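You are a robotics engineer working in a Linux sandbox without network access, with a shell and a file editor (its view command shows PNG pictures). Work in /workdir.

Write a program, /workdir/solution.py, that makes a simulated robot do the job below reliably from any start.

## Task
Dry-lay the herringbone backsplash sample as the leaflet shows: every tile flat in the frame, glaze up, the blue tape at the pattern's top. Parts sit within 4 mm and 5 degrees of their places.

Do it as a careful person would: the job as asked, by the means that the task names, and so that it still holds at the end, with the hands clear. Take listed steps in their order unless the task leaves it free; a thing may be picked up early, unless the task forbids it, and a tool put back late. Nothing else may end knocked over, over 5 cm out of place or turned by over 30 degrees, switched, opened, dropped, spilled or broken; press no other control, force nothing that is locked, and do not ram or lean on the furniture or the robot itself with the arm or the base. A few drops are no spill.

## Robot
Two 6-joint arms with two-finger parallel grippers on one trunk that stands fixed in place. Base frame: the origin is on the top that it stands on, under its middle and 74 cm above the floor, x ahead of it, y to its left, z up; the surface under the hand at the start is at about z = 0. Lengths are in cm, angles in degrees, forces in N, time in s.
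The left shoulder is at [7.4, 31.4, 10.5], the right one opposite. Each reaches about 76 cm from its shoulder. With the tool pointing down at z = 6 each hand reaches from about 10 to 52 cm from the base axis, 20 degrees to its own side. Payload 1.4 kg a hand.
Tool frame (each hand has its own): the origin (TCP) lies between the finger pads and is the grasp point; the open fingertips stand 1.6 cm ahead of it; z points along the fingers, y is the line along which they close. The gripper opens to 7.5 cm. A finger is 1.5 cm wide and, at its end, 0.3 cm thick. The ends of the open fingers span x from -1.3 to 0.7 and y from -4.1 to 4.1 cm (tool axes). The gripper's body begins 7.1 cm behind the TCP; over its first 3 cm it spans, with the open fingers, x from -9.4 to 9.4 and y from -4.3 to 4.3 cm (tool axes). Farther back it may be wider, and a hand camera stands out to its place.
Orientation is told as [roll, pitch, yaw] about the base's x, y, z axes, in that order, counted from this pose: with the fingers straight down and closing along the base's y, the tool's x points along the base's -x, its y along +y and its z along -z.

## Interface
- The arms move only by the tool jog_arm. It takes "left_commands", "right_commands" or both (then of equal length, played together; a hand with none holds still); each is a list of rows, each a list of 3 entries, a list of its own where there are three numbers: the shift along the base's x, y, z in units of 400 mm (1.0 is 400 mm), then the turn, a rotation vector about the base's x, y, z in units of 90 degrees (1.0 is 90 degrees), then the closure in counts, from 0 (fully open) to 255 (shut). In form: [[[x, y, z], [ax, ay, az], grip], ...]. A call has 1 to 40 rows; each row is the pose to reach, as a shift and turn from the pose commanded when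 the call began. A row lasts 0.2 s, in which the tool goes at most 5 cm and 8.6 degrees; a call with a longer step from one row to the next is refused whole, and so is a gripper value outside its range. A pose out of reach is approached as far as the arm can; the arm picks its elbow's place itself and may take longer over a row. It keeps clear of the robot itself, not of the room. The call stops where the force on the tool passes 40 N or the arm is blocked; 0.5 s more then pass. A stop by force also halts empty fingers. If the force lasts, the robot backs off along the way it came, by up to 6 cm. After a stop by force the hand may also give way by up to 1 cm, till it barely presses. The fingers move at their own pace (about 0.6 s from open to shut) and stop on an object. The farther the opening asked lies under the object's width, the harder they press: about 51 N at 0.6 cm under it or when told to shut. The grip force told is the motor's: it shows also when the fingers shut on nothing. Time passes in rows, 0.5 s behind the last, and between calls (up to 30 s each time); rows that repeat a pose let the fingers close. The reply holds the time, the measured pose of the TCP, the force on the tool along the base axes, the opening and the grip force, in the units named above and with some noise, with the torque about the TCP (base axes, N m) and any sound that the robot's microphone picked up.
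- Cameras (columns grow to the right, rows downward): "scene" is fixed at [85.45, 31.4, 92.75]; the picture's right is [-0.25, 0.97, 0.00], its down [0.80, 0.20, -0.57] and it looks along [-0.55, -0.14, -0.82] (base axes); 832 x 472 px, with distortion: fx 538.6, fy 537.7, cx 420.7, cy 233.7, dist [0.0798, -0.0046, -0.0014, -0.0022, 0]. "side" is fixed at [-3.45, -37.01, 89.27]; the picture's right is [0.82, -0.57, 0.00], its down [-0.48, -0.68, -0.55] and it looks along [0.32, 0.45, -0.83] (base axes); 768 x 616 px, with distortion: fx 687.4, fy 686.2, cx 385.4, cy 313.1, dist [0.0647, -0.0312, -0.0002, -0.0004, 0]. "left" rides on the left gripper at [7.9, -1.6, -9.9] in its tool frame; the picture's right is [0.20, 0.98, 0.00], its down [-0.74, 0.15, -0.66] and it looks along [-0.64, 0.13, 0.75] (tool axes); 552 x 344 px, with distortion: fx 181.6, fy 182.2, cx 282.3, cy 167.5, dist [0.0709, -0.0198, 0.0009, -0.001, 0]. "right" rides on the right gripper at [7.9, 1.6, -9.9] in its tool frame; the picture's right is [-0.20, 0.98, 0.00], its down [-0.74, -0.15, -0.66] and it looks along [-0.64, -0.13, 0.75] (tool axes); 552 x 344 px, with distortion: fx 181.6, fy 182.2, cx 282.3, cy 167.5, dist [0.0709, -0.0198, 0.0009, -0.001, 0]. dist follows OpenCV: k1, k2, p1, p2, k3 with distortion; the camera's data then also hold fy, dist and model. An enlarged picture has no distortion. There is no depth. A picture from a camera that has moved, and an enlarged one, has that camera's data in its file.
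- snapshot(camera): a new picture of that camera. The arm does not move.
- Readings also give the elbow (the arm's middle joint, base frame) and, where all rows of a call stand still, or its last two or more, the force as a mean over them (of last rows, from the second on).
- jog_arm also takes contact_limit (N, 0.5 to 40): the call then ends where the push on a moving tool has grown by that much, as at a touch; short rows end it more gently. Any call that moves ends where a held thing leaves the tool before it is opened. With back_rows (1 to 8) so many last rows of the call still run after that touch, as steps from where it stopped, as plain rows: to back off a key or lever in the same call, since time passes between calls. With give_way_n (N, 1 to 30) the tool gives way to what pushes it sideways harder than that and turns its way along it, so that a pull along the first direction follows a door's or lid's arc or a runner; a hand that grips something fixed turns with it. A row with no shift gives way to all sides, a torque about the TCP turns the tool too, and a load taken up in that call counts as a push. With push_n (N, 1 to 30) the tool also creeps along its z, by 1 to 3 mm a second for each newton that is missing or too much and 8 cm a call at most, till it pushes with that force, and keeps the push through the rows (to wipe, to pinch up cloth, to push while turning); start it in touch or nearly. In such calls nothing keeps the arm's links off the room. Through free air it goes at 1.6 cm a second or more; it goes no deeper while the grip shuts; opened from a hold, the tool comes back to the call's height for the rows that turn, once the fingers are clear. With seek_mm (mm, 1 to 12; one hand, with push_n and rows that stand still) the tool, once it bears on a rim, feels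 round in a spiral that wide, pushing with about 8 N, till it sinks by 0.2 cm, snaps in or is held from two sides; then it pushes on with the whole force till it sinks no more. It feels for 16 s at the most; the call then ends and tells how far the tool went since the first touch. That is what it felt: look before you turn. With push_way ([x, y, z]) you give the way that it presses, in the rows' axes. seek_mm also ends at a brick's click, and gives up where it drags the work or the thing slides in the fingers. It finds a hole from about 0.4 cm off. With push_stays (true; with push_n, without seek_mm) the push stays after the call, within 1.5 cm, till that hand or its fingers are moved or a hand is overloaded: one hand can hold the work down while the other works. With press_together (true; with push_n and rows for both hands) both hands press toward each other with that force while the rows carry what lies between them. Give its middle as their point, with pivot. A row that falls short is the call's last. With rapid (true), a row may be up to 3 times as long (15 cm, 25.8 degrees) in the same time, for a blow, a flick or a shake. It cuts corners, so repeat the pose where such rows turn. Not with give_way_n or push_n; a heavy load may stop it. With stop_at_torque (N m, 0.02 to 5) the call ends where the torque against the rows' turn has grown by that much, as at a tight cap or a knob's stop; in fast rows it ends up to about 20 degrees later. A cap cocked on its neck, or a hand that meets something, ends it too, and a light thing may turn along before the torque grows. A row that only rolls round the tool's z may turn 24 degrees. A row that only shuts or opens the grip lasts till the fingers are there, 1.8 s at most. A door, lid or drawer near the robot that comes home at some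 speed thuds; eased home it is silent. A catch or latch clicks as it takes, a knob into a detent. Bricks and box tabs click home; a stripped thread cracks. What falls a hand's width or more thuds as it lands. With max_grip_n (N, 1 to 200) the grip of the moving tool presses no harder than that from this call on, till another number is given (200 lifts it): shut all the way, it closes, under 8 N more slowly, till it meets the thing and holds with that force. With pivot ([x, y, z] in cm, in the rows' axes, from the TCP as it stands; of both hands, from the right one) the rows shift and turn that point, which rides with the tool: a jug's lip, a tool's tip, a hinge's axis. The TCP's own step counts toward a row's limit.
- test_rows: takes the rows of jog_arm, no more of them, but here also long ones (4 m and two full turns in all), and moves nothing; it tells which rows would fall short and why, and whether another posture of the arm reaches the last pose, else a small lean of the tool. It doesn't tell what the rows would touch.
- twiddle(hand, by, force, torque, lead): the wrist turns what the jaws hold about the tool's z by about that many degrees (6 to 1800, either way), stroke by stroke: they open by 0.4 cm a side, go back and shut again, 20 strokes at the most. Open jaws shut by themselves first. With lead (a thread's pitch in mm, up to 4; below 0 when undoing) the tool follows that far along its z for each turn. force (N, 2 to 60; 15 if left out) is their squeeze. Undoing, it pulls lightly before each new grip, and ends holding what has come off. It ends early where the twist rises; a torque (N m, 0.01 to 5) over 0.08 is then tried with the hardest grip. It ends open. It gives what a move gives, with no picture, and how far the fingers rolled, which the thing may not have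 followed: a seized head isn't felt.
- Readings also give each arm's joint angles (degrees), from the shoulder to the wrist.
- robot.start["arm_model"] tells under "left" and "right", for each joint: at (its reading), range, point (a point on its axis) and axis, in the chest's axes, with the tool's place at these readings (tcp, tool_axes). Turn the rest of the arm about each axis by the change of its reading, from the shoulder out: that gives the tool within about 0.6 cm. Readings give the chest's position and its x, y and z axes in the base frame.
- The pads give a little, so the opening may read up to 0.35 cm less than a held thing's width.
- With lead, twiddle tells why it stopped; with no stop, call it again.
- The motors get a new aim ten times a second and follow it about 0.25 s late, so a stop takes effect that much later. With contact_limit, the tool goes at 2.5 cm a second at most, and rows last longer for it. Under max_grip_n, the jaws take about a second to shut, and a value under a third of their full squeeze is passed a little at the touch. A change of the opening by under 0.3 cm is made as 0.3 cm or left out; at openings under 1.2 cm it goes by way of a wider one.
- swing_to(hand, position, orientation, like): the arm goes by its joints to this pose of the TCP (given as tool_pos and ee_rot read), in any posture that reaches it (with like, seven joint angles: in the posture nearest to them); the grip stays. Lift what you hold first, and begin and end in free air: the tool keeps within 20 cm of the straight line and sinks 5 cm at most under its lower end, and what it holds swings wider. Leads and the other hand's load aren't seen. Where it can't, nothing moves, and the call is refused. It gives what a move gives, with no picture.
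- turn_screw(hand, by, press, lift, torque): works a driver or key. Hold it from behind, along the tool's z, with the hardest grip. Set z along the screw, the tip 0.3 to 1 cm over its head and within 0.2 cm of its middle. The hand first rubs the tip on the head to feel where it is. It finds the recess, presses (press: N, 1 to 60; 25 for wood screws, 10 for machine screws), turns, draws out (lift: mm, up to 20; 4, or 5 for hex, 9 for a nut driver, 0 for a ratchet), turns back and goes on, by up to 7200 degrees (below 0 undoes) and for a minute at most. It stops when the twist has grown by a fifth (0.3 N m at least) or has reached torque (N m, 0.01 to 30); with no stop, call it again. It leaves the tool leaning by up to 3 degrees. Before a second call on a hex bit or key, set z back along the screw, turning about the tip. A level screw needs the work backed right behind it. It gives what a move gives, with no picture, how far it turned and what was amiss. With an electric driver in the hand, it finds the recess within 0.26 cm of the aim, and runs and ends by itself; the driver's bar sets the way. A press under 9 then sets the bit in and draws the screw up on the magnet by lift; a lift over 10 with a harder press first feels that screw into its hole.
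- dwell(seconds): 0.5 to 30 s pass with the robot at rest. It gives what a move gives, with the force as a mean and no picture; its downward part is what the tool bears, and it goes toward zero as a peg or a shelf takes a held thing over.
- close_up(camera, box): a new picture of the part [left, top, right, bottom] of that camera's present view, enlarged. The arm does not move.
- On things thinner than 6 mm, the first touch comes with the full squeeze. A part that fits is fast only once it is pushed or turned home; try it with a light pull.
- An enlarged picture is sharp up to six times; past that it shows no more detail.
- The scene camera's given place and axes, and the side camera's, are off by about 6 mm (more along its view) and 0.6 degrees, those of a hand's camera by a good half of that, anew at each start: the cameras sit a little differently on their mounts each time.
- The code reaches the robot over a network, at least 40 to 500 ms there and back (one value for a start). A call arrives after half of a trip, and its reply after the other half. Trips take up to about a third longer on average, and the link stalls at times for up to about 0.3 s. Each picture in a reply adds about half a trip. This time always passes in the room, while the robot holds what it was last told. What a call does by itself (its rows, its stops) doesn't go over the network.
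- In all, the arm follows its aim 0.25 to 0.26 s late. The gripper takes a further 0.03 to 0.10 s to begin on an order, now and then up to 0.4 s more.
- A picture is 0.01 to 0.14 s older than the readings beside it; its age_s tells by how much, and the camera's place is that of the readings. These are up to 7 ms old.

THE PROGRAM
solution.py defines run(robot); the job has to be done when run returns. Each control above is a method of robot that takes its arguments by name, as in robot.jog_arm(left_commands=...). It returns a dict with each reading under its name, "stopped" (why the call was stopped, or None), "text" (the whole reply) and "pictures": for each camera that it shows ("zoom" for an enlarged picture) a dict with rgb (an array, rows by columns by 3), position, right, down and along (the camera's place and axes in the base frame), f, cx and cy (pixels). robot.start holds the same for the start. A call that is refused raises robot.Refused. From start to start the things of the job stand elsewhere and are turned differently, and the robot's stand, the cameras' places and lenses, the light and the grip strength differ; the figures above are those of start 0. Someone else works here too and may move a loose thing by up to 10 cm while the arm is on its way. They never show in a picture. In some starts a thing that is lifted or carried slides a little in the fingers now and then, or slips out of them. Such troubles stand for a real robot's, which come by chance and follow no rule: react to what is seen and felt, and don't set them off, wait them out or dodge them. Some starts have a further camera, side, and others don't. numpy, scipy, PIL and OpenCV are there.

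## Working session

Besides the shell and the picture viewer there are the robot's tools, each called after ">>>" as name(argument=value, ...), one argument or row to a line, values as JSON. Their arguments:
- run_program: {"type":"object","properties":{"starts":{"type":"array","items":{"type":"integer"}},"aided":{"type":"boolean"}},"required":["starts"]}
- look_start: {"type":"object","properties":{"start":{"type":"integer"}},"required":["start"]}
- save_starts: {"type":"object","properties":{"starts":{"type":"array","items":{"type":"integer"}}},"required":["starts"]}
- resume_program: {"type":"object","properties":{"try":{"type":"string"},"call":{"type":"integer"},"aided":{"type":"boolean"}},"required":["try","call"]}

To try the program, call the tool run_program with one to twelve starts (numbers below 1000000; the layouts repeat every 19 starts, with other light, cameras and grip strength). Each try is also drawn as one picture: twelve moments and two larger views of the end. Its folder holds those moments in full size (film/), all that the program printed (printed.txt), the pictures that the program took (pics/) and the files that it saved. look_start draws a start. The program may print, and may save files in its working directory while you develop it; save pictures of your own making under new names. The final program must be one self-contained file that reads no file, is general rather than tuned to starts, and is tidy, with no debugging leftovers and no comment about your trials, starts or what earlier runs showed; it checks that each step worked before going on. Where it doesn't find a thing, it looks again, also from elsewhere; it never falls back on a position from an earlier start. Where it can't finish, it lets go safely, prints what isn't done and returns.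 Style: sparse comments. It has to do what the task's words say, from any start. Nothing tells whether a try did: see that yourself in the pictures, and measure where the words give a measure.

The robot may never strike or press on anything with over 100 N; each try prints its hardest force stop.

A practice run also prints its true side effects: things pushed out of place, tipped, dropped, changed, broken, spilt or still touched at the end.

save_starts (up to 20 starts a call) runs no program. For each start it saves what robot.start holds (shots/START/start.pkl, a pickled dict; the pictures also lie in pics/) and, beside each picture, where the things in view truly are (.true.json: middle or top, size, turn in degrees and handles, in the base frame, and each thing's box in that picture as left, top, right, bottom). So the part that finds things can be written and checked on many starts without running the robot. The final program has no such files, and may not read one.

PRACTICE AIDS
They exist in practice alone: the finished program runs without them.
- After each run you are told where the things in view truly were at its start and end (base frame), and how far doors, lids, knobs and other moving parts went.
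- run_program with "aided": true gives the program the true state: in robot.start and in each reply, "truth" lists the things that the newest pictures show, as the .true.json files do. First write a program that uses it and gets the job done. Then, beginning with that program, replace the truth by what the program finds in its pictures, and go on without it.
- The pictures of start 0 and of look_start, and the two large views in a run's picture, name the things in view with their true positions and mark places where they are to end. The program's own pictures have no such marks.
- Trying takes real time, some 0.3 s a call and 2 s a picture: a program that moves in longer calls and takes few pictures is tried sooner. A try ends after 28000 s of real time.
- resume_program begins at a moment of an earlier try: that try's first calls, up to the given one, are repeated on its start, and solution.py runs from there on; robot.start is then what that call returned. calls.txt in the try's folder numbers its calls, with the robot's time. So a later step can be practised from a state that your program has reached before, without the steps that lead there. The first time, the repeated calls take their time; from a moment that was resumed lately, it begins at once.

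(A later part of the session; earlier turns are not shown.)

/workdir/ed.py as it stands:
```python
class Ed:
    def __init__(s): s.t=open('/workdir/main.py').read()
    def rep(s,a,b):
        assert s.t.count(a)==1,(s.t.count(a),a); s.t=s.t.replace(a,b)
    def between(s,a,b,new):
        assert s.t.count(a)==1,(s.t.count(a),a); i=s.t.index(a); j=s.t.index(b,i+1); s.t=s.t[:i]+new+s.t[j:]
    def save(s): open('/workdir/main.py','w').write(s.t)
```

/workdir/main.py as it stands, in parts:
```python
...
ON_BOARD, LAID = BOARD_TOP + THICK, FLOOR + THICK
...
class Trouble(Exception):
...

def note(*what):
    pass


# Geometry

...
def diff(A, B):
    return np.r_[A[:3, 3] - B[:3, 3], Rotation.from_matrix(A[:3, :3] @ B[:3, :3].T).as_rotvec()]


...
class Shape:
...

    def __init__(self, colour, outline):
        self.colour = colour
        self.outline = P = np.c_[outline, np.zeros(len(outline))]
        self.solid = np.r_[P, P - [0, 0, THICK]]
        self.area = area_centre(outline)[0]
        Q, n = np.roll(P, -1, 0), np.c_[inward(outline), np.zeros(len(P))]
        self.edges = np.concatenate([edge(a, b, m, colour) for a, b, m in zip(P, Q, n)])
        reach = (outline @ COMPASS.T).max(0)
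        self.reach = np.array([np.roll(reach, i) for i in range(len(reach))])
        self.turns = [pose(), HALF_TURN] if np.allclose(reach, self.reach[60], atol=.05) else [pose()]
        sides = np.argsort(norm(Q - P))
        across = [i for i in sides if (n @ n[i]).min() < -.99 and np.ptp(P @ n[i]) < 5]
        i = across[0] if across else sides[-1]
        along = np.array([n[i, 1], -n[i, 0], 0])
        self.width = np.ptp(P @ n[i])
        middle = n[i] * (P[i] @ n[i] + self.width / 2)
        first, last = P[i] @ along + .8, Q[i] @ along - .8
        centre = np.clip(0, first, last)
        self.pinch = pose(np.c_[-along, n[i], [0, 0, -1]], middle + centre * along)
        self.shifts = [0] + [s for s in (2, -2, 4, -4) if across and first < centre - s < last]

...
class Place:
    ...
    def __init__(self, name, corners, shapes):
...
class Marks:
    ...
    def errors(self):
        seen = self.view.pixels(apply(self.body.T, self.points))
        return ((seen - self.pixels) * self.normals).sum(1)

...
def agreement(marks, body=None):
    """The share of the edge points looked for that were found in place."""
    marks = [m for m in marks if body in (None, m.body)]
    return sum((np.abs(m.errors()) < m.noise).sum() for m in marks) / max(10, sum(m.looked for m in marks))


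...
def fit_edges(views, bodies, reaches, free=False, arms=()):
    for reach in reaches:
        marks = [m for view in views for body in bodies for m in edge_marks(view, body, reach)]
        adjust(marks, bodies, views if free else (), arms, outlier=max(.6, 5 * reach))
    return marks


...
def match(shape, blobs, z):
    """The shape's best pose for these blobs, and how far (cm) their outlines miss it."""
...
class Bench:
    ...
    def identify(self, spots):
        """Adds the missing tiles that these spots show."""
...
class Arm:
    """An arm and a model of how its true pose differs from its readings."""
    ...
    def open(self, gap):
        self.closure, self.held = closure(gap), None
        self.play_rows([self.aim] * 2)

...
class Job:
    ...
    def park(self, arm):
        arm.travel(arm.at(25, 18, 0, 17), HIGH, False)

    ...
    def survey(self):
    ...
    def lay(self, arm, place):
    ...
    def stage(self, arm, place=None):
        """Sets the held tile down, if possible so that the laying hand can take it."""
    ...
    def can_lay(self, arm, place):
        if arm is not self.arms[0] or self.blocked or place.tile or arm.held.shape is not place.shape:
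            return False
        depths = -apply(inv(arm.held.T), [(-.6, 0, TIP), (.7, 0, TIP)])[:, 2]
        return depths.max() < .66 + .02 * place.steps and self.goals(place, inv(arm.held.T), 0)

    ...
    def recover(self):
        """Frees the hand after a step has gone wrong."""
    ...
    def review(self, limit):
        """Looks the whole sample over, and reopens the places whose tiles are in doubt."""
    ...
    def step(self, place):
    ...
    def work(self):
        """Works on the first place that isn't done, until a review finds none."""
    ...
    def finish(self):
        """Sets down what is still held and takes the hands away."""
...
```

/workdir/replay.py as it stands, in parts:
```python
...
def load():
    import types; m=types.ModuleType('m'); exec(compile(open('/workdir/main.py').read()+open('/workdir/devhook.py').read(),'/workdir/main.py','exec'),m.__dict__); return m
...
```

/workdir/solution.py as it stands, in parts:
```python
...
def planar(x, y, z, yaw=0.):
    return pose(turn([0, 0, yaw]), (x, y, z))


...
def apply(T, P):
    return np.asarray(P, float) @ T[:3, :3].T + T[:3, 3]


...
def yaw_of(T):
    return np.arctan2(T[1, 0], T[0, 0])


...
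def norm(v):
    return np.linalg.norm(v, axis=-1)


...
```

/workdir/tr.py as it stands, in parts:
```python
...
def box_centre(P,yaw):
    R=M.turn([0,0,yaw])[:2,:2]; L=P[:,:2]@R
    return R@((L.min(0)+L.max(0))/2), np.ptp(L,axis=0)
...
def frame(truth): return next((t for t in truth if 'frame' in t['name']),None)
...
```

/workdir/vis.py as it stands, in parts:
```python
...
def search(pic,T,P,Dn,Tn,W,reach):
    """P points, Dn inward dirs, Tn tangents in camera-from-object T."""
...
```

```bash
cd /workdir && f() { awk -v a=$2 -v b=$3 '$1>=a && $1<=b' runs/025_start$1/log.txt | grep -v "^[0-9]* locate" | cut -c1-150; echo; }; f 14 170 204; f 14 246 275; f 17 356 392
```

```text
174 held 1.0 tip [0.03 0.01 0.43] rpy [  0.05  -0.41 179.88]
174 steer [ 0.11  0.05  1.34 -0.07 -0.03 -0.03] 0.12 slid 0.01 F 0.5
176 held 1.0 tip [0.03 0.01 0.43] rpy [  0.05  -0.42 179.87]
176 steer [ 0.05  0.04  1.36 -0.1  -0.17 -0.11] 0.07 slid 0.0 F 0.3
178 held 1.0 tip [0.03 0.01 0.43] rpy [  0.05  -0.48 179.89]
178 steer [ 0.04  0.11  0.57  0.03 -0.04 -0.11] 0.12 slid 0.01 F -0.2
178 release 3 0.49 [ 3.2 -3.6 -0.2]
181 LAID white top triangle 1 1.0 [0.  0.4] 0.41 [-0.05 -0.08 -0.07]
190 LAID white top triangle 3 1.0 [0.02 0.33] 0.34 [-0.12 -0.09 -0.11]
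190 mend True [45.19 11.23  2.78] [ 0.71 -0.71 -0.  ] 0.22 -0.03
196 stroked [-4.3  1.2 -1.9] [0.09 0.08 0.11]

246 held 0.87 tip [-0.02  0.02  0.54] rpy [-0.06  0.72  0.08]
246 steer [ 0.   -0.04  1.32 -0.18  0.06 -0.32] 0.07 slid 0.02 F 0.4
248 held 1.0 tip [-0.03  0.02  0.56] rpy [-0.07  0.68  0.  ]
248 steer [-0.08  0.06  0.61 -0.15  0.07 -0.35] 0.12 slid 0.02 F 0.0
248 release 0 0.39 [-0.4 -0.7  0. ]
251 LAID teal upper right 1 1.0 [-0.05  0.03] 0.08 [0.25 0.26 0.29 0.31]
251 PICK teal upper left left [38.38 -8.53  1.9 ] True
252 STAY left [ 0.44 -0.79  0.19 -1.26 -0.83  0.13] [ 49.38  55.91  29.17  80.82  79.5  -38.49]
254 recognise [((1.03), 47, (1.96)), ((0.12), 46, (1.84))]
254 settle 1.0 True 0.25 [38.62 -8.95  1.93] [-0.  0.] [ 0.24 -0.42  0.03 -0.01 -0.05  0.04]
256 settle 1.0 True 0.19 [38.58 -8.9   1.94] [-0. -0.] [-0.04  0.05  0.01  0.02 -0.01 -0.05]
261 TROUBLE the fingers met something
263 PICK teal upper left left [38.58 -8.9   1.94] True
265 recognise [((1.04), 47, (1.95)), ((0.15), 46, (1.49))]
265 settle 1.0 True 0.21 [38.51 -8.75  1.92] [-0.  0.] [-0.07  0.15 -0.02 -0.02  0.01  0.04]
267 settle 1.0 True 0.15 [38.52 -8.8   1.93] [-0. -0.] [ 0.02 -0.05  0.01  0.03 -0.02 -0.03]
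270 grip left 4.75 4.8 52.0 short -0.02
271 held 1.0 tip [0.13 0.   0.43] rpy [   0.03  -10.48 -179.84]
274 held 1.0 tip [0.16 0.   0.47] rpy [   0.12  -10.68 -179.89]
274 steer [ 0.02 -0.04  2.36 -0.04 -0.18 -0.33] 0.08 slid 0.07 F -0.8
274 shift [ 0.   -0.08  0.   -0.   -0.   -0.6 ]

359 held 1.0 tip [-0.05  0.01  0.56] rpy [ 0.13 -0.33 -0.13]
359 steer [-0.04 -0.21  1.37  0.04  0.09 -0.35] 0.24 slid 0.01 F -1.8
362 held 1.0 tip [-0.05  0.01  0.56] rpy [ 0.14 -0.33 -0.14]
362 steer [-0.06 -0.03  1.35 -0.28  0.1  -0.01] 0.07 slid 0.0 F -0.4
364 held 0.98 tip [-0.05  0.01  0.56] rpy [ 0.15 -0.34 -0.15]
364 steer [-0.07  0.05  0.57 -0.28  0.21 -0.06] 0.09 slid 0.0 F 0.0
364 release 1 0.61 [-0.1  0.5  0. ]
367 LAID white top 1 1.0 [-0.19  0.19] 0.35 [ 0.11  0.06 -0.02  0.  ]
377 LAID white top 3 1.0 [-0.21  0.22] 0.39 [0.02 0.06 0.06 0.01]
377 mend True [37.6  12.67  2.78] [ 0.69 -0.72  0.  ] 0.34 0.02
384 stroked [ 0.5 -0.3  0.7] [-0.16  0.1   0.05]
```

```bash
cd /workdir && ls runs/025_start12 runs/025_start12/film | head -40; head -5 runs/025_start12/calls.txt | cut -c1-200; grep -n "note(" main.py | cut -c1-70 | wc -l; grep -n -E "before|\.force|squeeze|marks = fit_edges|spots = self.align|afloat" main.py | cut -c1-130 | grep -v "note("
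```

```text
runs/025_start12:
calls.txt
film
film.png
log.txt
pics
printed.txt
rec.pkl
solution.py

runs/025_start12/film:
00_0s.png
01_42s.png
02_73s.png
03_115s.png
04_175s.png
05_221s.png
06_317s.png
07_394s.png
08_544s.png
09_749s.png
10_836s.png
11_917s.png
1 3.0 s jog_arm
2 5.5 s jog_arm
3 6.6 s jog_arm
4 6.7 s close_up
5 8.1 s jog_arm
26
240:        self.shape, self.flat, self.afloat = shape, True, 0
583:                marks = fit_edges(views, [frame], (1, .6, .4, .3))
639:    def afloat(self, tile, T):
650:        tile.afloat = self.afloat(tile, T)
651:        tile.flat = np.ptp(tile.corners()[:, 2]) < .6 and abs(tile.afloat) < .33
653:            tile.expect(raised(T, -tile.afloat), 1, .03, .15, 10)
655:            tile.afloat = self.afloat(tile, tile.T)
656:            tile.anchor, tile.slack[2] = raised(tile.T, -tile.afloat), max(.08, tile.afloat ** 2)
668:                    cost = miss + .3 * (1 - share) + .15 / len(blobs) + .1 * min(abs(tile.afloat), 2)
676:        before = len(self.loose)
714:        if score > 1 and share > .55 and abs(tile.afloat) < .7:
727:                fits.append((share - .2 * min(abs(found.afloat), 1) + .08 * (other is tile), other, found))
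837:        before, self.q = self.q, np.radians(reply[self.side + "_joint angles"])[self.JOINTS]
839:        self.play = np.clip(self.play + (self.q - before) / (.15 * DEG), -1, 1)
840:        self.gap, self.squeeze = reply[self.side + "_finger_gap"], reply[self.side + "_grasp_force"]
841:        self.force = np.array(reply[self.side + "_wrist_force"])
1051:        own, before = copy.copy(view), held.corners()
1067:        return view, norm(held.corners() - before).max()
1182:        spots = self.align(views)
1187:            marks = fit_edges(views, [frame] + bench.loose, (.4, .25, .15), True, self.arms)
1267:            before = tile.T
```

```bash
cd /workdir && python - <<'E'
from ed import Ed
e=Ed()
e.rep('''        before = len(self.loose)
        self.identify(spots)
''','''        self.identify(spots)
''')
e.rep('for t in self.loose[before:]])','for t in self.loose[-1:]])')
e.rep('''        self.gap, self.squeeze = reply[self.side + "_finger_gap"], reply[self.side + "_grasp_force"]
        self.force = np.array(reply[self.side + "_wrist_force"])
''','''        self.gap = reply[self.side + "_finger_gap"]
''')
e.rep('shape.width, arm.squeeze, "short"','shape.width, "short"')
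e.rep('note("stroked", arm.force, ','note("stroked", ')
e.rep(', "F", arm.force[2])',')')
e.rep('note("release", attempt, lift, arm.force)','note("release", attempt, lift)')
e.rep('''            before = tile.T
''','')
e.rep(', diff(tile.T, before) * [1, 1, 1, 57, 57, 57])',')')
e.rep('marks = fit_edges(views, [frame] + bench.loose,','fit_edges(views, [frame] + bench.loose,')
e.rep('[round(float(agreement(marks, b)), 2) for b in [frame] + bench.loose], "afloat", max(abs(t.afloat) for t in bench.loose))','"afloat", max([abs(t.afloat) for t in bench.loose] + [0]))')
e.rep('self.bench, self.busy, self.blocked = None, None, False','self.bench, self.busy, self.blocked = None, self.arms[1], False')
e.rep('''        for other in self.arms:
            if other is not arm and self.busy is not arm:
                self.park(other)
        self.busy = arm
''','''        if self.busy is not arm:
            self.park(self.busy)
        self.busy = arm
''')
e.rep('''        if arm.held:
            self.lay(arm, place) if self.can_lay(arm, place) else self.stage(arm, place)
''','''        if arm.held and self.can_lay(arm, place):
            self.lay(arm, place)
        elif arm.held:
            self.stage(arm, place)
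''')
e.between('''    def work(self):''','''    def finish(self):''','''    def work(self):
        """Surveys, then works on the first place that isn't done, until a review finds none."""
        surveys, reviews, shaken = 0, 0, False
        while True:
            place = next((place for place in self.places if not place.done), None) if self.bench else None
            if place and place.steps > 30 or reviews > 4 or not self.bench and surveys > 2:
                raise Trouble(f"it keeps going wrong ({self.complaint})")
            try:
                if shaken:
                    shaken = False
                    self.recover()
                if not self.bench:
                    surveys += 1
                    self.survey()
                elif place:
                    place.steps += 1
                    self.step(place)
                else:
                    reviews += 1
                    self.review(.33 + .015 * reviews)
                    if all(place.done for place in self.places):
                        return
            except (Trouble, self.robot.Refused) as trouble:
                note("TROUBLE", trouble)
                shaken, complaint = True, str(trouble)
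                if place:
                    place.troubles += 1

''')
e.rep('''        surveys, reviews, shaken = 0, 0, False
''','''        surveys, reviews, shaken, complaint = 0, 0, False, "the tiles don't stay in place"
''')
e.rep('''raise Trouble(f"it keeps going wrong ({self.complaint})")''','''raise Trouble(complaint)''')
e.rep('''        job.survey()
        job.work()
    except (Trouble, robot.Refused) as trouble:
        print("Stopped:", trouble)
''','''        job.work()
    except Trouble as trouble:
        print("Gave up:", trouble)
''')
e.rep('''    def __init__(self, robot):
        self.robot = robot
        self.arms = [Arm(robot, side) for side in ("left", "right")]
''','''    def __init__(self, robot):
        self.robot = robot
        self.arms = [Arm(robot, side) for side in ("left", "right")]
''')
e.rep('''class Job:
    # Bearing''','''class Job:
    """After the survey the first arm is the one that lays; the other hands tiles over."""

    # Bearing''')
e.save()
E
cat > strip.py <<'E'
import re,ast,builtins
t=open('/workdir/main.py').read().replace('def note(*what):\n    pass\n\n\n','')
t=''.join(l for l in t.splitlines(True) if not re.match(r'\s*note\(',l))
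assert 'note' not in t
open('/workdir/solution.py','w').write(t)
tree=ast.parse(t)
for f in ast.walk(tree):
    if isinstance(f,ast.FunctionDef):
        st={n.id for n in ast.walk(f) if isinstance(n,ast.Name) and isinstance(n.ctx,ast.Store)}|{a.arg for a in f.args.args}
        ld={n.id for n in ast.walk(f) if isinstance(n,ast.Name) and isinstance(n.ctx,ast.Load)}
        if st-ld-{'_','self'}: print('unused',f.name,st-ld)
names={n.id for n in ast.walk(tree) if isinstance(n,ast.Name) and isinstance(n.ctx,ast.Load)}|{n.attr for n in ast.walk(tree) if isinstance(n,ast.Attribute) and isinstance(n.ctx,ast.Load)}
defs={n.name for n in ast.walk(tree) if isinstance(n,(ast.FunctionDef,ast.ClassDef))}|{n.attr for n in ast.walk(tree) if isinstance(n,ast.Attribute) and isinstance(n.ctx,ast.Store)}|{n.id for n in ast.walk(tree) if isinstance(n,ast.Name) and isinstance(n.ctx,ast.Store)}|{(a.asname or a.name) for n in ast.walk(tree) if isinstance(n,(ast.Import,ast.ImportFrom)) for a in n.names}
print('never read:',defs-names-{'_','__init__','run'})
known=defs|set(dir(builtins))|{a.arg for n in ast.walk(tree) if isinstance(n,ast.arguments) for a in n.args}|{n.name for n in ast.walk(tree) if isinstance(n,ast.ExceptHandler)}
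print('undefined:',{n.id for n in ast.walk(tree) if isinstance(n,ast.Name)}-known)
print('lines',t.count('\n'),'long',[i+1 for i,l in enumerate(t.split('\n')) if len(l)>120])
E
python strip.py && python -c "import solution" && grep -n "#" solution.py && cp main.py old/main_026.py && cp solution.py old/clean_026.py && tail -75 solution.py
```

```text
never read: set()
undefined: set()
lines 1581 long []
28:# The leaflet's order; corners in half tile diagonals, right and down from the taped side.
45:# Kinds of edge: weights on a view's shades, bias in pixels, how far the colour runs down the side.
54:# Geometry
167:# The things of the job
308:# Seeing
788:# Moving
798:    # Joint zeros, sag, play, the stand's shift and tilt, the camera's seat.
1082:# The job
1087:    # Bearing, radius and heading of the hand for the survey.
        if agreement(marks, bench.frame) < .5:
            self.follow_frame()
            raise Trouble("the frame is not where it was")
        for place in self.places:
            if place.tile:
                error, share = bench.astray(place, place.tile), agreement(marks, place.tile)
                side, up = norm(error[:, :2]), error[:, 2]
                place.done = share > .7 and side.max() < limit and np.ptp(up) < .4 and up.mean() < .35
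                if place.done:
                    place.tile.T = levelled(place.tile.T, LAID)
        self.blocked = False

    def step(self, place):
        arm = self.busy
        if arm.held and self.can_lay(arm, place):
            self.lay(arm, place)
        elif arm.held:
            self.stage(arm, place)
        elif self.blocked:
            self.review(.22)
        elif place.tile:
            self.correct(place)
        else:
            self.fetch(place)

    def work(self):
        """Surveys, then works on the first place that isn't done, until a review finds none."""
        surveys, reviews, shaken, complaint = 0, 0, False, "the tiles don't stay in place"
        while True:
            place = next((place for place in self.places if not place.done), None) if self.bench else None
            if place and place.steps > 30 or reviews > 4 or not self.bench and surveys > 2:
                raise Trouble(complaint)
            try:
                if shaken:
                    shaken = False
                    self.recover()
                if not self.bench:
                    surveys += 1
                    self.survey()
                elif place:
                    place.steps += 1
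                    self.step(place)
                else:
                    reviews += 1
                    self.review(.33 + .015 * reviews)
                    if all(place.done for place in self.places):
                        return
            except (Trouble, self.robot.Refused) as trouble:
                shaken, complaint = True, str(trouble)
                if place:
                    place.troubles += 1

    def finish(self):
        """Sets down what is still held and takes the hands away."""
        for _ in range(3):
            try:
                self.recover()
                if self.busy.held:
                    self.stage(self.busy)
                for arm in self.arms:
                    self.park(arm)
                return
            except (Trouble, self.robot.Refused) as trouble:
                print("While clearing up:", trouble)


def run(robot):
    job = Job(robot)
    try:
        job.work()
    except Trouble as trouble:
        print("Gave up:", trouble)
    job.finish()
    left = [place.name for place in job.places if not place.done]
    print("Not laid: " + ", ".join(left) if left else "Every tile is laid and checked.")
```

```bash
cd /workdir
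cat > chk.py <<'E'
"""stdin: one try a line: start fx fy fyaw, then x y yaw for the 14 tiles in the order of the run's report"""
import sys,numpy as np,main as M,tr
from scipy.optimize import linear_sum_assignment
KIND='w3 t3 t5 w4 t4 t4 w4 t4 t4 w4 t5 w4 t3 t3'.split()
for line in sys.stdin:
    v=list(map(float,line.replace(';',' ').split()))
    if not v: continue
    F=M.planar(v[1],v[2],M.RIM,np.radians(v[3])); T=np.reshape(v[4:],(14,3)); C=np.full((14,14),99.)
    for i,p in enumerate(tr.PL):
        c=tr.box_centre(M.apply(F@p.T,p.shape.outline),M.yaw_of(F)+np.pi/4)[0]
        for j,k in enumerate(KIND):
            if k[0]==p.shape.colour[0] and (k[1]=='3')==(len(p.shape.outline)==3):
                cs=[tr.box_centre(M.apply(F@p.T,p.shape.outline),M.yaw_of(F)+a*np.pi/4) for a in range(2)]
                c=min(cs,key=lambda cs:np.prod(cs[1]).round(1))[0] if k[1]!='3' else None
                C[i,j]=M.norm(T[j,:2]-c) if c is not None else 0
                if c is None:
                    P=M.apply(F@p.T,p.shape.outline)[:,:2]; s=M.norm(np.roll(P,-1,0)-P); h=s.argmax()
                    C[i,j]=M.norm(T[j,:2]-((P[h]+P[(h+1)%3])/2+P[(h+2)%3])/2)
    i,j=linear_sum_assignment(C); e=C[i,j]; dy=np.abs((T[:,2]-v[3])%90-45)
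    print(int(v[0]),'L%d'%(v[0]%19),'OK' if e.max()<.4 and dy.max()<5 else 'BAD','max %.2f (%s) mean %.2f yaw %.0f'%(e.max(),tr.PL[e.argmax()].name,e.mean(),dy.max()))
E
python chk.py <<'E'
14 34.5 14.5 -90; 46.9 9.4 45; 45.5 23.7 -45; 43.8 5.3 -45; 43.3 12.9 45; 40.7 22.3 -46; 30.2 4.8 -45; 36.2 12.7 44; 33.7 22.4 -46; 37.0 4.9 -45; 29.3 12.8 45; 27.1 22.0 -45; 23.9 14.5 45; 23.6 5.2 135; 22.2 19.9 -45
E
python tr.py runs/025_start14 | head -1; cmp solution.py old/clean_026.py && echo clean
```

```text
14 L14 BAD max 1.76 (white top triangle) mean 0.34 yaw 1
runs/025_start14 OK maxerr 0.22 maxyaw 1
clean
```

>>> run_program(
  starts=[1007,1008,1009,1010,1011,1012],
)

```text
start 1007: the program ran to its end; ended at 1043 s after 538 calls; force stops 0; side effects: none; picture: runs/026_start1007/film.png
truly, at the start (base frame, cm): tile sample frame middle [29.5, 19.5, 2.1], turned -90.0 degrees; white triangle tile middle [23.1, 60.5, 1.4], turned -31.0 degrees; teal triangle tile middle [48.9, 53.1, 0.9], turned -140.0 degrees; teal cut tile middle [35.3, -20.6, 1.4], turned 140.0 degrees; white cut tile middle [33.5, 42.7, 1.4], turned -90.0 degrees; teal cut tile middle [33.5, -2.4, 1.4], turned -90.0 degrees; teal cut tile middle [41.5, 0.1, 1.4], turned -90.0 degrees; white whole tile middle [25.5, 42.7, 1.4], turned -90.0 degrees; teal cut tile middle [15.3, 43.4, 1.4], turned 55.0 degrees; teal cut tile middle [46.4, -11.7, 1.4], turned -98.0 degrees; white whole tile middle [25.5, -3.7, 1.4], turned -90.0 degrees; teal cut tile middle [13.7, -2.0, 1.4], turned -149.0 degrees; white cut tile middle [41.5, 40.2, 1.4], turned -90.0 degrees; teal triangle tile middle [14.2, -16.3, 1.4], turned 153.0 degrees; teal triangle tile middle [37.1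, 57.4, 1.4], turned 107.0 degrees; tile parts board middle [29.5, 19.5, 0.5], turned -90.0 degrees
truly, at the end (base frame, cm): tile sample frame middle [29.5, 19.5, 2.1], turned -90.0 degrees; white triangle tile middle [41.9, 14.2, 3.0], turned 45.0 degrees; teal triangle tile middle [18.6, 10.2, 3.0], turned 135.0 degrees; teal cut tile middle [38.8, 10.2, 3.0], turned -45.0 degrees; white cut tile middle [38.3, 17.7, 3.0], turned 45.0 degrees; teal cut tile middle [28.8, 27.4, 3.0], turned -45.0 degrees; teal cut tile middle [25.2, 9.7, 3.0], turned -45.0 degrees; white whole tile middle [31.3, 17.7, 3.0], turned 45.0 degrees; teal cut tile middle [35.8, 27.4, 3.0], turned -45.0 degrees; teal cut tile middle [32.1, 9.8, 3.0], turned -45.0 degrees; white whole tile middle [24.2, 17.7, 3.0], turned 45.0 degrees; teal cut tile middle [22.0, 27.0, 3.0], turned -45.0 degrees; white cut tile middle [18.9, 19.4, 3.0], turned 45.0 degrees; teal triangle tile middle [40.6, 28.8, 3.0], turned -45.0 degrees; teal triangle tile middle [17.2, 24.7, 3.0], turned -45.0 degrees; tile parts board middle [29.5, 19.5, 0.5], turned -90.0 degrees
Every tile is laid and checked.

start 1008: the program ran to its end; ended at 1039 s after 643 calls; force stops 0; side effects: none; picture: runs/026_start1008/film.png
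truly, at the start (base frame, cm): tile sample frame middle [34.5, 14.5, 2.1], turned -90.0 degrees; white triangle tile middle [24.2, 58.6, 1.4], turned 60.0 degrees; teal triangle tile middle [53.9, 48.3, 0.9], turned -114.0 degrees; teal cut tile middle [40.3, -27.1, 1.4], turned 9.0 degrees; white cut tile middle [38.5, 37.7, 1.4], turned -90.0 degrees; teal cut tile middle [38.5, -7.4, 1.4], turned -90.0 degrees; teal cut tile middle [46.5, -4.9, 1.4], turned -90.0 degrees; white whole tile middle [30.5, 37.7, 1.4], turned -90.0 degrees; teal cut tile middle [17.7, 37.1, 1.4], turned -67.0 degrees; teal cut tile middle [46.5, -15.3, 1.4], turned -90.0 degrees; white whole tile middle [30.5, -8.7, 1.4], turned -90.0 degrees; teal cut tile middle [22.5, -6.8, 1.4], turned -90.0 degrees; white cut tile middle [46.5, 35.2, 1.4], turned -90.0 degrees; teal triangle tile middle [18.5, -21.7, 1.4], turned 91.0 degrees; teal triangle tile middle [43.6, 52.7, 1.4], turned 135.0 degrees; tile parts board middle [34.5, 14.5, 0.5], turned -90.0 degrees
truly, at the end (base frame, cm): tile sample frame middle [34.5, 14.5, 2.1], turned -90.0 degrees; white triangle tile middle [46.8, 9.2, 3.0], turned 44.0 degrees; teal triangle tile middle [45.5, 23.7, 3.0], turned -45.0 degrees; teal cut tile middle [43.8, 5.1, 3.0], turned -45.0 degrees; white cut tile middle [43.3, 12.7, 3.0], turned 45.0 degrees; teal cut tile middle [33.8, 22.4, 3.0], turned -45.0 degrees; teal cut tile middle [30.2, 4.7, 3.0], turned -45.0 degrees; white whole tile middle [36.4, 12.8, 3.0], turned -135.0 degrees; teal cut tile middle [40.8, 22.4, 3.0], turned -45.0 degrees; teal cut tile middle [37.2, 4.8, 3.0], turned -45.0 degrees; white whole tile middle [29.4, 12.7, 3.0], turned 45.0 degrees; teal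 cut tile middle [27.1, 22.0, 3.0], turned -45.0 degrees; white cut tile middle [24.0, 14.4, 3.0], turned 45.0 degrees; teal triangle tile middle [23.7, 5.2, 3.0], turned 135.0 degrees; teal triangle tile middle [22.3, 19.8, 3.0], turned -45.0 degrees; tile parts board middle [34.5, 14.5, 0.5], turned -90.0 degrees
Every tile is laid and checked.

start 1009: the program ran to its end; ended at 970 s after 627 calls; force stops 0; side effects: none; picture: runs/026_start1009/film.png
truly, at the start (base frame, cm): tile sample frame middle [29.5, 14.5, 2.1], turned -90.0 degrees; white triangle tile middle [18.4, 55.2, 1.4], turned -13.0 degrees; teal triangle tile middle [48.8, 51.9, 0.9], turned -120.0 degrees; teal cut tile middle [33.5, -19.7, 1.4], turned -90.0 degrees; white cut tile middle [33.5, 37.7, 1.4], turned -90.0 degrees; teal cut tile middle [33.5, -7.4, 1.4], turned -90.0 degrees; teal cut tile middle [41.5, -4.9, 1.4], turned -90.0 degrees; white whole tile middle [23.8, 40.9, 1.4], turned 119.0 degrees; teal cut tile middle [13.4, 42.1, 1.4], turned -81.0 degrees; teal cut tile middle [43.8, -17.1, 1.4], turned -90.0 degrees; white whole tile middle [25.5, -8.7, 1.4], turned -90.0 degrees; teal cut tile middle [15.1, -5.2, 1.4], turned 103.0 degrees; white cut tile middle [41.5, 35.2, 1.4], turned -90.0 degrees; teal triangle tile middle [-2.1, -14.6, 0.5], turned 171.0 degrees; teal triangle tile middle [30.6, 57.6, 1.4], turned -43.0 degrees; tile parts board middle [29.5, 14.5, 0.5], turned -90.0 degrees
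truly, at the end (base frame, cm): tile sample frame middle [29.5, 14.5, 2.1], turned -90.0 degrees; white triangle tile middle [41.8, 9.3, 3.0], turned 45.0 degrees; teal triangle tile middle [40.5, 23.8, 3.0], turned -45.0 degrees; teal cut tile middle [38.8, 5.3, 3.0], turned -45.0 degrees; white cut tile middle [38.4, 12.9, 3.0], turned 45.0 degrees; teal cut tile middle [28.8, 22.5, 3.0], turned -45.0 degrees; teal cut tile middle [25.2, 4.9, 3.0], turned -45.0 degrees; white whole tile middle [31.4, 12.8, 3.0], turned -135.0 degrees; teal cut tile middle [35.8, 22.5, 3.0], turned -45.0 degrees; teal cut tile middle [32.2, 4.8, 3.0], turned -45.0 degrees; white whole tile middle [24.2, 12.8, 3.0], turned 45.0 degrees; teal cut tile middle [22.1, 22.0, 3.0], turned -45.0 degrees; white cut tile middle [18.9, 14.4, 3.0], turned 45.0 degrees; teal triangle tile middle [18.5, 5.3, 3.0], turned 135.0 degrees; teal triangle tile middle [17.2, 19.8, 3.0], turned -45.0 degrees; tile parts board middle [29.5, 14.5, 0.5], turned -90.0 degrees
Every tile is laid and checked.

start 1010: the program ran to its end; ended at 991 s after 634 calls; force stops 0; side effects: none; picture: runs/026_start1010/film.png
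truly, at the start (base frame, cm): tile sample frame middle [34.5, 14.5, 2.1], turned -90.0 degrees; white triangle tile middle [7.5, 43.2, 0.5], turned -73.0 degrees; teal triangle tile middle [46.8, 56.5, 1.4], turned 178.0 degrees; teal cut tile middle [38.5, -19.7, 1.4], turned -90.0 degrees; white cut tile middle [38.5, 37.7, 1.4], turned -90.0 degrees; teal cut tile middle [38.5, -7.4, 1.4], turned -90.0 degrees; teal cut tile middle [46.5, -4.9, 1.4], turned -90.0 degrees; white whole tile middle [30.6, 40.4, 1.4], turned 94.0 degrees; teal cut tile middle [20.4, 36.1, 1.4], turned 52.0 degrees; teal cut tile middle [46.5, -15.3, 1.4], turned -90.0 degrees; white whole tile middle [30.5, -8.7, 1.4], turned -90.0 degrees; teal cut tile middle [22.5, -6.8, 1.4], turned -90.0 degrees; white cut tile middle [46.5, 35.2, 1.4], turned -90.0 degrees; teal triangle tile middle [24.7, -26.0, 1.4], turned -156.0 degrees; teal triangle tile middle [36.2, 57.4, 1.4], turned -132.0 degrees; tile parts board middle [34.5, 14.5, 0.5], turned -90.0 degrees
truly, at the end (base frame, cm): tile sample frame middle [34.5, 14.5, 2.1], turned -90.0 degrees; white triangle tile middle [46.9, 9.2, 3.0], turned 44.0 degrees; teal triangle tile middle [23.6, 5.1, 3.0], turned 135.0 degrees; teal cut tile middle [43.8, 5.3, 3.0], turned -45.0 degrees; white cut tile middle [43.2, 12.8, 3.0], turned 44.0 degrees; teal cut tile middle [33.6, 22.3, 3.0], turned -45.0 degrees; teal cut tile middle [30.2, 4.7, 3.0], turned -45.0 degrees; white whole tile middle [36.2, 12.8, 3.0], turned 45.0 degrees; teal cut tile middle [40.6, 22.3, 3.0], turned -45.0 degrees; teal cut tile middle [37.1, 4.9, 3.0], turned -45.0 degrees; white whole tile middle [29.2, 12.8, 3.0], turned 45.0 degrees; teal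 cut tile middle [27.0, 21.9, 3.0], turned -45.0 degrees; white cut tile middle [23.9, 14.4, 3.0], turned 45.0 degrees; teal triangle tile middle [45.5, 23.8, 3.0], turned -45.0 degrees; teal triangle tile middle [22.2, 19.6, 3.0], turned -45.0 degrees; tile parts board middle [34.5, 14.5, 0.5], turned -90.0 degrees
Every tile is laid and checked.

start 1011: the program ran to its end; ended at 961 s after 527 calls; force stops 0; side effects: none; picture: runs/026_start1011/film.png
truly, at the start (base frame, cm): tile sample frame middle [33.5, -25.3, 2.1], turned -89.0 degrees; white triangle tile middle [24.6, 19.1, 1.4], turned 125.0 degrees; teal triangle tile middle [46.1, 11.5, 1.4], turned -122.0 degrees; teal cut tile middle [36.3, -66.8, 1.4], turned -178.0 degrees; white cut tile middle [37.2, -2.1, 1.4], turned -89.0 degrees; teal cut tile middle [37.8, -47.1, 1.4], turned -89.0 degrees; teal cut tile middle [45.8, -44.5, 1.4], turned -89.0 degrees; white whole tile middle [29.2, -2.1, 1.4], turned -89.0 degrees; teal cut tile middle [21.2, -3.5, 1.4], turned -89.0 degrees; teal cut tile middle [45.9, -55.0, 1.4], turned -89.0 degrees; white whole tile middle [29.8, -48.6, 1.4], turned -89.0 degrees; teal cut tile middle [18.5, -42.5, 1.4], turned -3.0 degrees; white cut tile middle [45.3, -4.5, 1.4], turned -89.0 degrees; teal triangle tile middle [19.0, -66.5, 1.4], turned 127.0 degrees; teal triangle tile middle [37.1, 10.8, 1.4], turned -89.0 degrees; tile parts board middle [33.5, -25.3, 0.5], turned -89.0 degrees
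truly, at the end (base frame, cm): tile sample frame middle [33.5, -25.3, 2.1], turned -89.0 degrees; white triangle tile middle [45.8, -30.4, 3.0], turned 46.0 degrees; teal triangle tile middle [44.4, -15.8, 3.0], turned -44.0 degrees; teal cut tile middle [42.8, -34.4, 3.0], turned -44.0 degrees; white cut tile middle [42.2, -26.9, 3.0], turned 46.0 degrees; teal cut tile middle [32.5, -17.4, 3.0], turned -44.0 degrees; teal cut tile middle [29.2, -35.1, 3.0], turned -44.0 degrees; white whole tile middle [28.3, -27.1, 3.0], turned -134.0 degrees; teal cut tile middle [39.6, -17.3, 3.0], turned -44.0 degrees; teal cut tile middle [36.2, -35.0, 3.0], turned -44.0 degrees; white whole tile middle [35.4, -27.0, 3.0], turned 46.0 degrees; teal cut tile middle [25.9, -17.9, 3.0], turned -44.0 degrees; white cut tile middle [23.1, -25.3, 3.0], turned 46.0 degrees; teal triangle tile middle [22.6, -34.7, 3.0], turned 136.0 degrees; teal triangle tile middle [21.1, -20.0, 3.0], turned -44.0 degrees; tile parts board middle [33.5, -25.3, 0.5], turned -89.0 degrees
Every tile is laid and checked.

start 1012: the program ran to its end; ended at 1291 s after 698 calls; force stops 0; side effects: none; picture: runs/026_start1012/film.png
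truly, at the start (base frame, cm): tile sample frame middle [34.5, 14.5, 2.1], turned -90.0 degrees; white triangle tile middle [21.6, 58.3, 1.5], turned -87.0 degrees; teal triangle tile middle [53.3, 51.0, 1.0], turned -112.0 degrees; teal cut tile middle [38.5, -19.7, 1.4], turned -90.0 degrees; white cut tile middle [38.5, 37.7, 1.4], turned -90.0 degrees; teal cut tile middle [38.5, -7.4, 1.4], turned -90.0 degrees; teal cut tile middle [46.5, -4.9, 1.4], turned -90.0 degrees; white whole tile middle [30.5, 37.7, 1.4], turned -90.0 degrees; teal cut tile middle [20.1, 35.9, 1.4], turned -124.0 degrees; teal cut tile middle [46.5, -15.3, 1.4], turned -90.0 degrees; white whole tile middle [30.5, -8.7, 1.4], turned -90.0 degrees; teal cut tile middle [15.3, -2.2, 1.1], turned -103.0 degrees; white cut tile middle [46.5, 35.2, 1.4], turned -90.0 degrees; teal triangle tile middle [23.7, -23.7, 1.4], turned 41.0 degrees; teal triangle tile middle [37.4, 59.4, 1.4], turned -130.0 degrees; tile parts board middle [34.5, 14.5, 0.5], turned -90.0 degrees
truly, at the end (base frame, cm): tile sample frame middle [34.5, 14.5, 2.1], turned -90.0 degrees; white triangle tile middle [46.8, 9.2, 3.0], turned 45.0 degrees; teal triangle tile middle [45.5, 23.8, 3.0], turned -45.0 degrees; teal cut tile middle [43.7, 5.3, 3.0], turned -45.0 degrees; white cut tile middle [43.3, 13.0, 3.0], turned 45.0 degrees; teal cut tile middle [33.8, 22.5, 3.0], turned -45.0 degrees; teal cut tile middle [37.2, 4.9, 3.0], turned -45.0 degrees; white whole tile middle [36.3, 12.9, 3.0], turned 45.0 degrees; teal cut tile middle [40.6, 22.5, 3.0], turned -45.0 degrees; teal cut tile middle [30.1, 4.8, 3.0], turned -46.0 degrees; white whole tile middle [29.3, 12.8, 3.0], turned 45.0 degrees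; teal cut tile middle [27.0, 22.0, 3.0], turned -45.0 degrees; white cut tile middle [23.9, 14.5, 3.0], turned 45.0 degrees; teal triangle tile middle [23.4, 5.3, 3.0], turned 135.0 degrees; teal triangle tile middle [22.3, 19.8, 3.0], turned -45.0 degrees; tile parts board middle [34.5, 14.5, 0.5], turned -90.0 degrees
Every tile is laid and checked.
```

```bash
cd /workdir && cat > chk.py <<'E'
"""stdin: one try a line: start fx fy fyaw, then x y yaw for the 14 tiles in the order of the run's report"""
import sys,numpy as np,main as M,tr
from scipy.optimize import linear_sum_assignment
# which places each reported tile can fill
FITS=[[2],[1,13],[0],[5],[4,7],[3,6],[8,11],[4,7],[3,6],[8,11],[10],[9],[1,13],[12]]
for line in sys.stdin:
    v=list(map(float,line.replace(';',' ').split()))
    if not v: continue
    F=M.planar(v[1],v[2],M.RIM,np.radians(v[3])); T=np.reshape(v[4:],(14,3)); C=np.full((14,14),99.)
    for j,places in enumerate(FITS):
        for i in places:
            p=tr.PL[i]; C[i,j]=M.norm(T[j,:2]-tr.box_centre(M.apply(F@p.T,p.shape.outline),M.yaw_of(F)+np.pi/4)[0])
    i,j=linear_sum_assignment(C); e=C[i,j]; dy=np.abs((T[:,2]-v[3])%90-45)
    print(int(v[0]),'L%d'%(v[0]%19),'OK' if e.max()<.4 and dy.max()<5 else 'BAD','max %.2f (%s) mean %.2f yaw %.0f'%(e.max(),tr.PL[e.argmax()].name,e.mean(),dy.max()))
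E
python chk.py <<'E' | tee -a results.txt
14 34.5 14.5 -90; 46.9 9.4 45; 45.5 23.7 -45; 43.8 5.3 -45; 43.3 12.9 45; 40.7 22.3 -46; 30.2 4.8 -45; 36.2 12.7 44; 33.7 22.4 -46; 37.0 4.9 -45; 29.3 12.8 45; 27.1 22.0 -45; 23.9 14.5 45; 23.6 5.2 135; 22.2 19.9 -45
1007 29.5 19.5 -90; 41.9 14.2 45; 18.6 10.2 135; 38.8 10.2 -45; 38.3 17.7 45; 28.8 27.4 -45; 25.2 9.7 -45; 31.3 17.7 45; 35.8 27.4 -45; 32.1 9.8 -45; 24.2 17.7 45; 22.0 27.0 -45; 18.9 19.4 45; 40.6 28.8 -45; 17.2 24.7 -45
1008 34.5 14.5 -90; 46.8 9.2 44; 45.5 23.7 -45; 43.8 5.1 -45; 43.3 12.7 45; 33.8 22.4 -45; 30.2 4.7 -45; 36.4 12.8 -135; 40.8 22.4 -45; 37.2 4.8 -45; 29.4 12.7 45; 27.1 22.0 -45; 24.0 14.4 45; 23.7 5.2 135; 22.3 19.8 -45
1009 29.5 14.5 -90; 41.8 9.3 45; 40.5 23.8 -45; 38.8 5.3 -45; 38.4 12.9 45; 28.8 22.5 -45; 25.2 4.9 -45; 31.4 12.8 -135; 35.8 22.5 -45; 32.2 4.8 -45; 24.2 12.8 45; 22.1 22.0 -45; 18.9 14.4 45; 18.5 5.3 135; 17.2 19.8 -45
1010 34.5 14.5 -90; 46.9 9.2 44; 23.6 5.1 135; 43.8 5.3 -45; 43.2 12.8 44; 33.6 22.3 -45; 30.2 4.7 -45; 36.2 12.8 45; 40.6 22.3 -45; 37.1 4.9 -45; 29.2 12.8 45; 27.0 21.9 -45; 23.9 14.4 45; 45.5 23.8 -45; 22.2 19.6 -45
1011 33.5 -25.3 -89; 45.8 -30.4 46; 44.4 -15.8 -44; 42.8 -34.4 -44; 42.2 -26.9 46; 32.5 -17.4 -44; 29.2 -35.1 -44; 28.3 -27.1 -134; 39.6 -17.3 -44; 36.2 -35.0 -44; 35.4 -27.0 46; 25.9 -17.9 -44; 23.1 -25.3 46; 22.6 -34.7 136; 21.1 -20.0 -44
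1012 34.5 14.5 -90; 46.8 9.2 45; 45.5 23.8 -45; 43.7 5.3 -45; 43.3 13.0 45; 33.8 22.5 -45; 37.2 4.9 -45; 36.3 12.9 45; 40.6 22.5 -45; 30.1 4.8 -46; 29.3 12.8 45; 27.0 22.0 -45; 23.9 14.5 45; 23.4 5.3 135; 22.3 19.8 -45
E
grep -h -v -E "jog_arm$|close_up$" runs/026_start10*/calls.txt | cut -c1-140 | head -20; for s in 1007 1008 1009 1010 1011 1012; do echo $s $(grep -c "left the tool" runs/026_start$s/calls.txt); done
```

```text
14 L14 OK max 0.22 (white top triangle) mean 0.12 yaw 1
1007 L0 OK max 0.18 (teal lower right) mean 0.08 yaw 0
1008 L1 OK max 0.25 (teal bottom right corner) mean 0.12 yaw 1
1009 L2 OK max 0.22 (white top) mean 0.11 yaw 0
1010 L3 OK max 0.20 (teal bottom triangle) mean 0.13 yaw 1
1011 L4 OK max 0.23 (white bottom) mean 0.10 yaw 0
1012 L5 OK max 0.30 (white top) mean 0.11 yaw 1
195 387.0 s swing_to
1007 0
1008 0
1009 0
1010 0
1011 0
1012 0
```

View /workdir/runs/026_start1012/film.png

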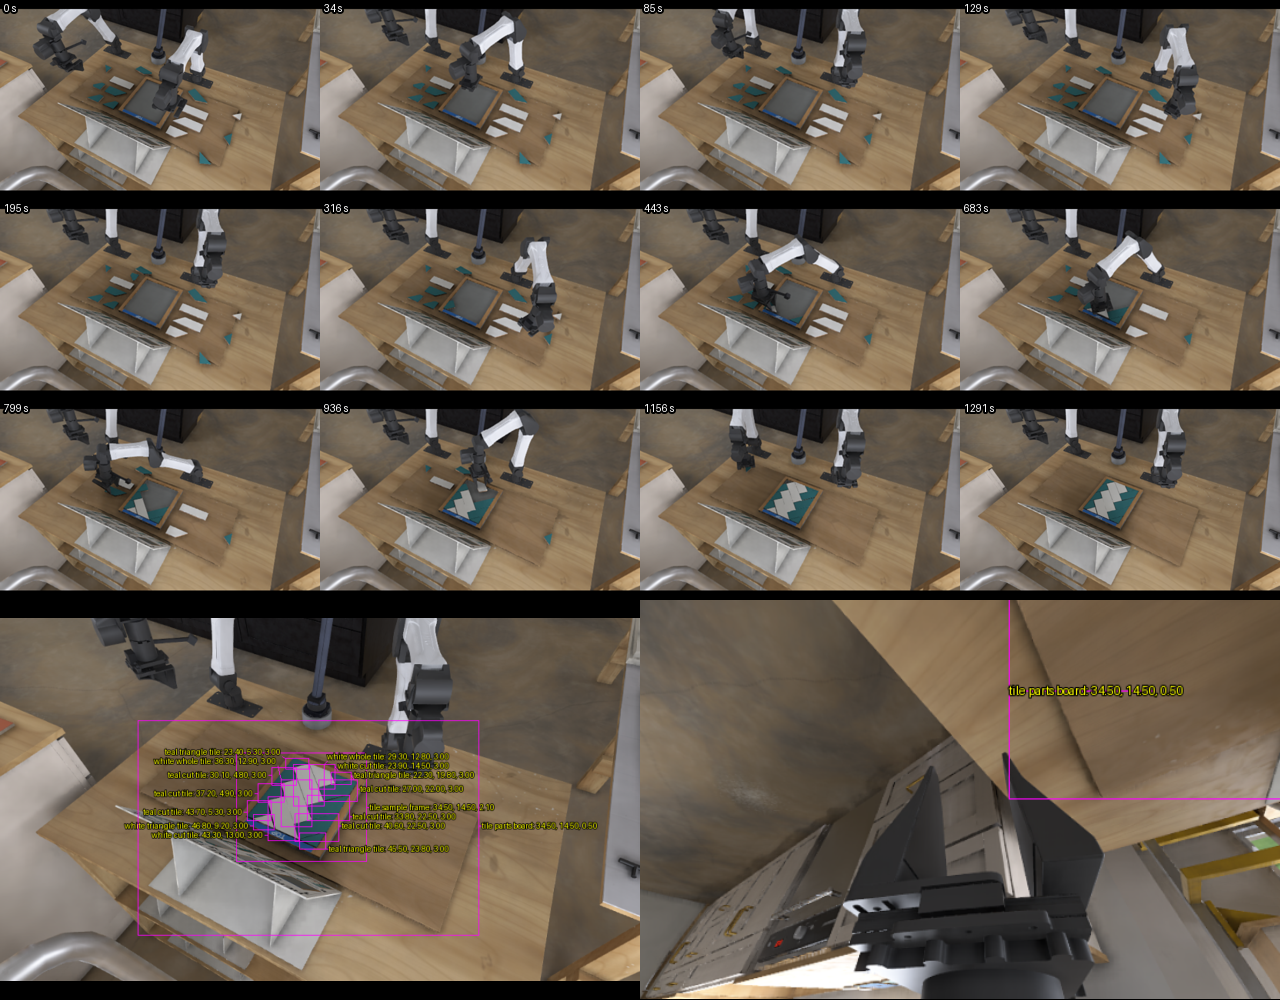

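```bash
cd /workdir
cat > t_tail.py <<'E'
import glob,pickle,re,numpy as np,tr,main as M
rows=[]
for d in sorted(glob.glob('runs/02[345]_*')):
    r=pickle.load(open(d+'/rec.pkl','rb')); L=open(d+'/log.txt').read().split('\n')
    end=max([c[2]['truth'] for c in r['calls'][-2:] if c[2].get('truth')],key=len); f=tr.frame(end); F=M.planar(*f['centre'][:2],M.RIM,np.radians(f['yaw'])); E=tr.errors(end)
    for i,p in enumerate(tr.PL):
        ls=[l for l in L if ' LAID '+p.name+' ' in l and re.match(r'\d+ LAID '+p.name+r' \d',l)]
        if not ls: continue
        l=ls[-1]; n=int(l.split()[0]); meas=np.array(re.search(r'\[(.*?)\]',l).group(1).split(),float)
        t=tr.errors(r['calls'][n-1][2]['truth'],F)[i]
        if t is None: continue
        rows.append((M.norm(E[i][0]),d[5:],p.name,meas,t[0],E[i][0]))
rows.sort(key=lambda r:-r[0])
for r in rows[:12]: print('%.2f %-12s %-25s'%r[:3],'seen',r[3],'true then',r[4],'end',r[5])
e=np.array([r[0] for r in rows]); print(len(e),np.percentile(e,[50,90,99]))
print('seen-true rms',np.sqrt(np.mean([(r[3]-r[4])**2 for r in rows],0)),'moved later >.12:',sum(M.norm(r[5]-r[4])>.12 for r in rows))
E
timeout 300 python t_tail.py
```

```text
0.27 023_start20  teal bottom right corner  seen [0.22 0.04] true then [0.25 0.09] end [0.25 0.09]
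0.27 024_start25  teal top left corner      seen [-0.17 -0.09] true then [-0.25 -0.09] end [-0.25 -0.09]
0.25 023_start7   teal bottom right corner  seen [ 0.25 -0.07] true then [ 0.25 -0.01] end [ 0.25 -0.01]
0.25 024_start15  teal bottom right corner  seen [ 0.28 -0.07] true then [ 0.25 -0.01] end [ 0.25 -0.01]
0.25 023_start0   teal lower right          seen [ 0.17 -0.03] true then [ 0.25 -0.01] end [ 0.25 -0.01]
0.24 025_start16  white upper whole         seen [0.17 0.06] true then [0.23 0.07] end [0.23 0.07]
0.23 023_start23  teal lower right          seen [-0.17 -0.  ] true then [-0.22  0.07] end [-0.22  0.07]
0.22 024_start25  teal upper right          seen [-0.19  0.03] true then [-0.22 -0.01] end [-0.22 -0.01]
0.22 025_start14  white top triangle        seen [0.12 0.2 ] true then [0.09 0.2 ] end [0.09 0.2 ]
0.22 023_start24  white top                 seen [0.07 0.16] true then [0.09 0.2 ] end [0.09 0.2 ]
0.21 024_start25  white top triangle        seen [-0.18  0.03] true then [-0.21  0.  ] end [-0.21  0.  ]
0.21 024_start15  white upper whole         seen [0.14 0.15] true then [0.13 0.17] end [0.13 0.17]
266 [0.1  0.18 0.25]
seen-true rms [0.05 0.05] moved later >.12: 1
```

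```bash
cd /workdir && python - <<'E'
from ed import Ed
e=Ed()
e.rep('''                note("TROUBLE", trouble)
''','''                note("TROUBLE", trouble)
                print(f"Setback at the {place.name} tile:" if place else "Setback:", trouble)
''')
e.save()
E
python strip.py && python -c "import solution" && cp main.py old/main_027.py && cp solution.py old/clean_027.py && diff old/clean_026.py solution.py
```

```text
never read: set()
undefined: set()
lines 1582 long []
1554a1555
>                 print(f"Setback at the {place.name} tile:" if place else "Setback:", trouble)
```

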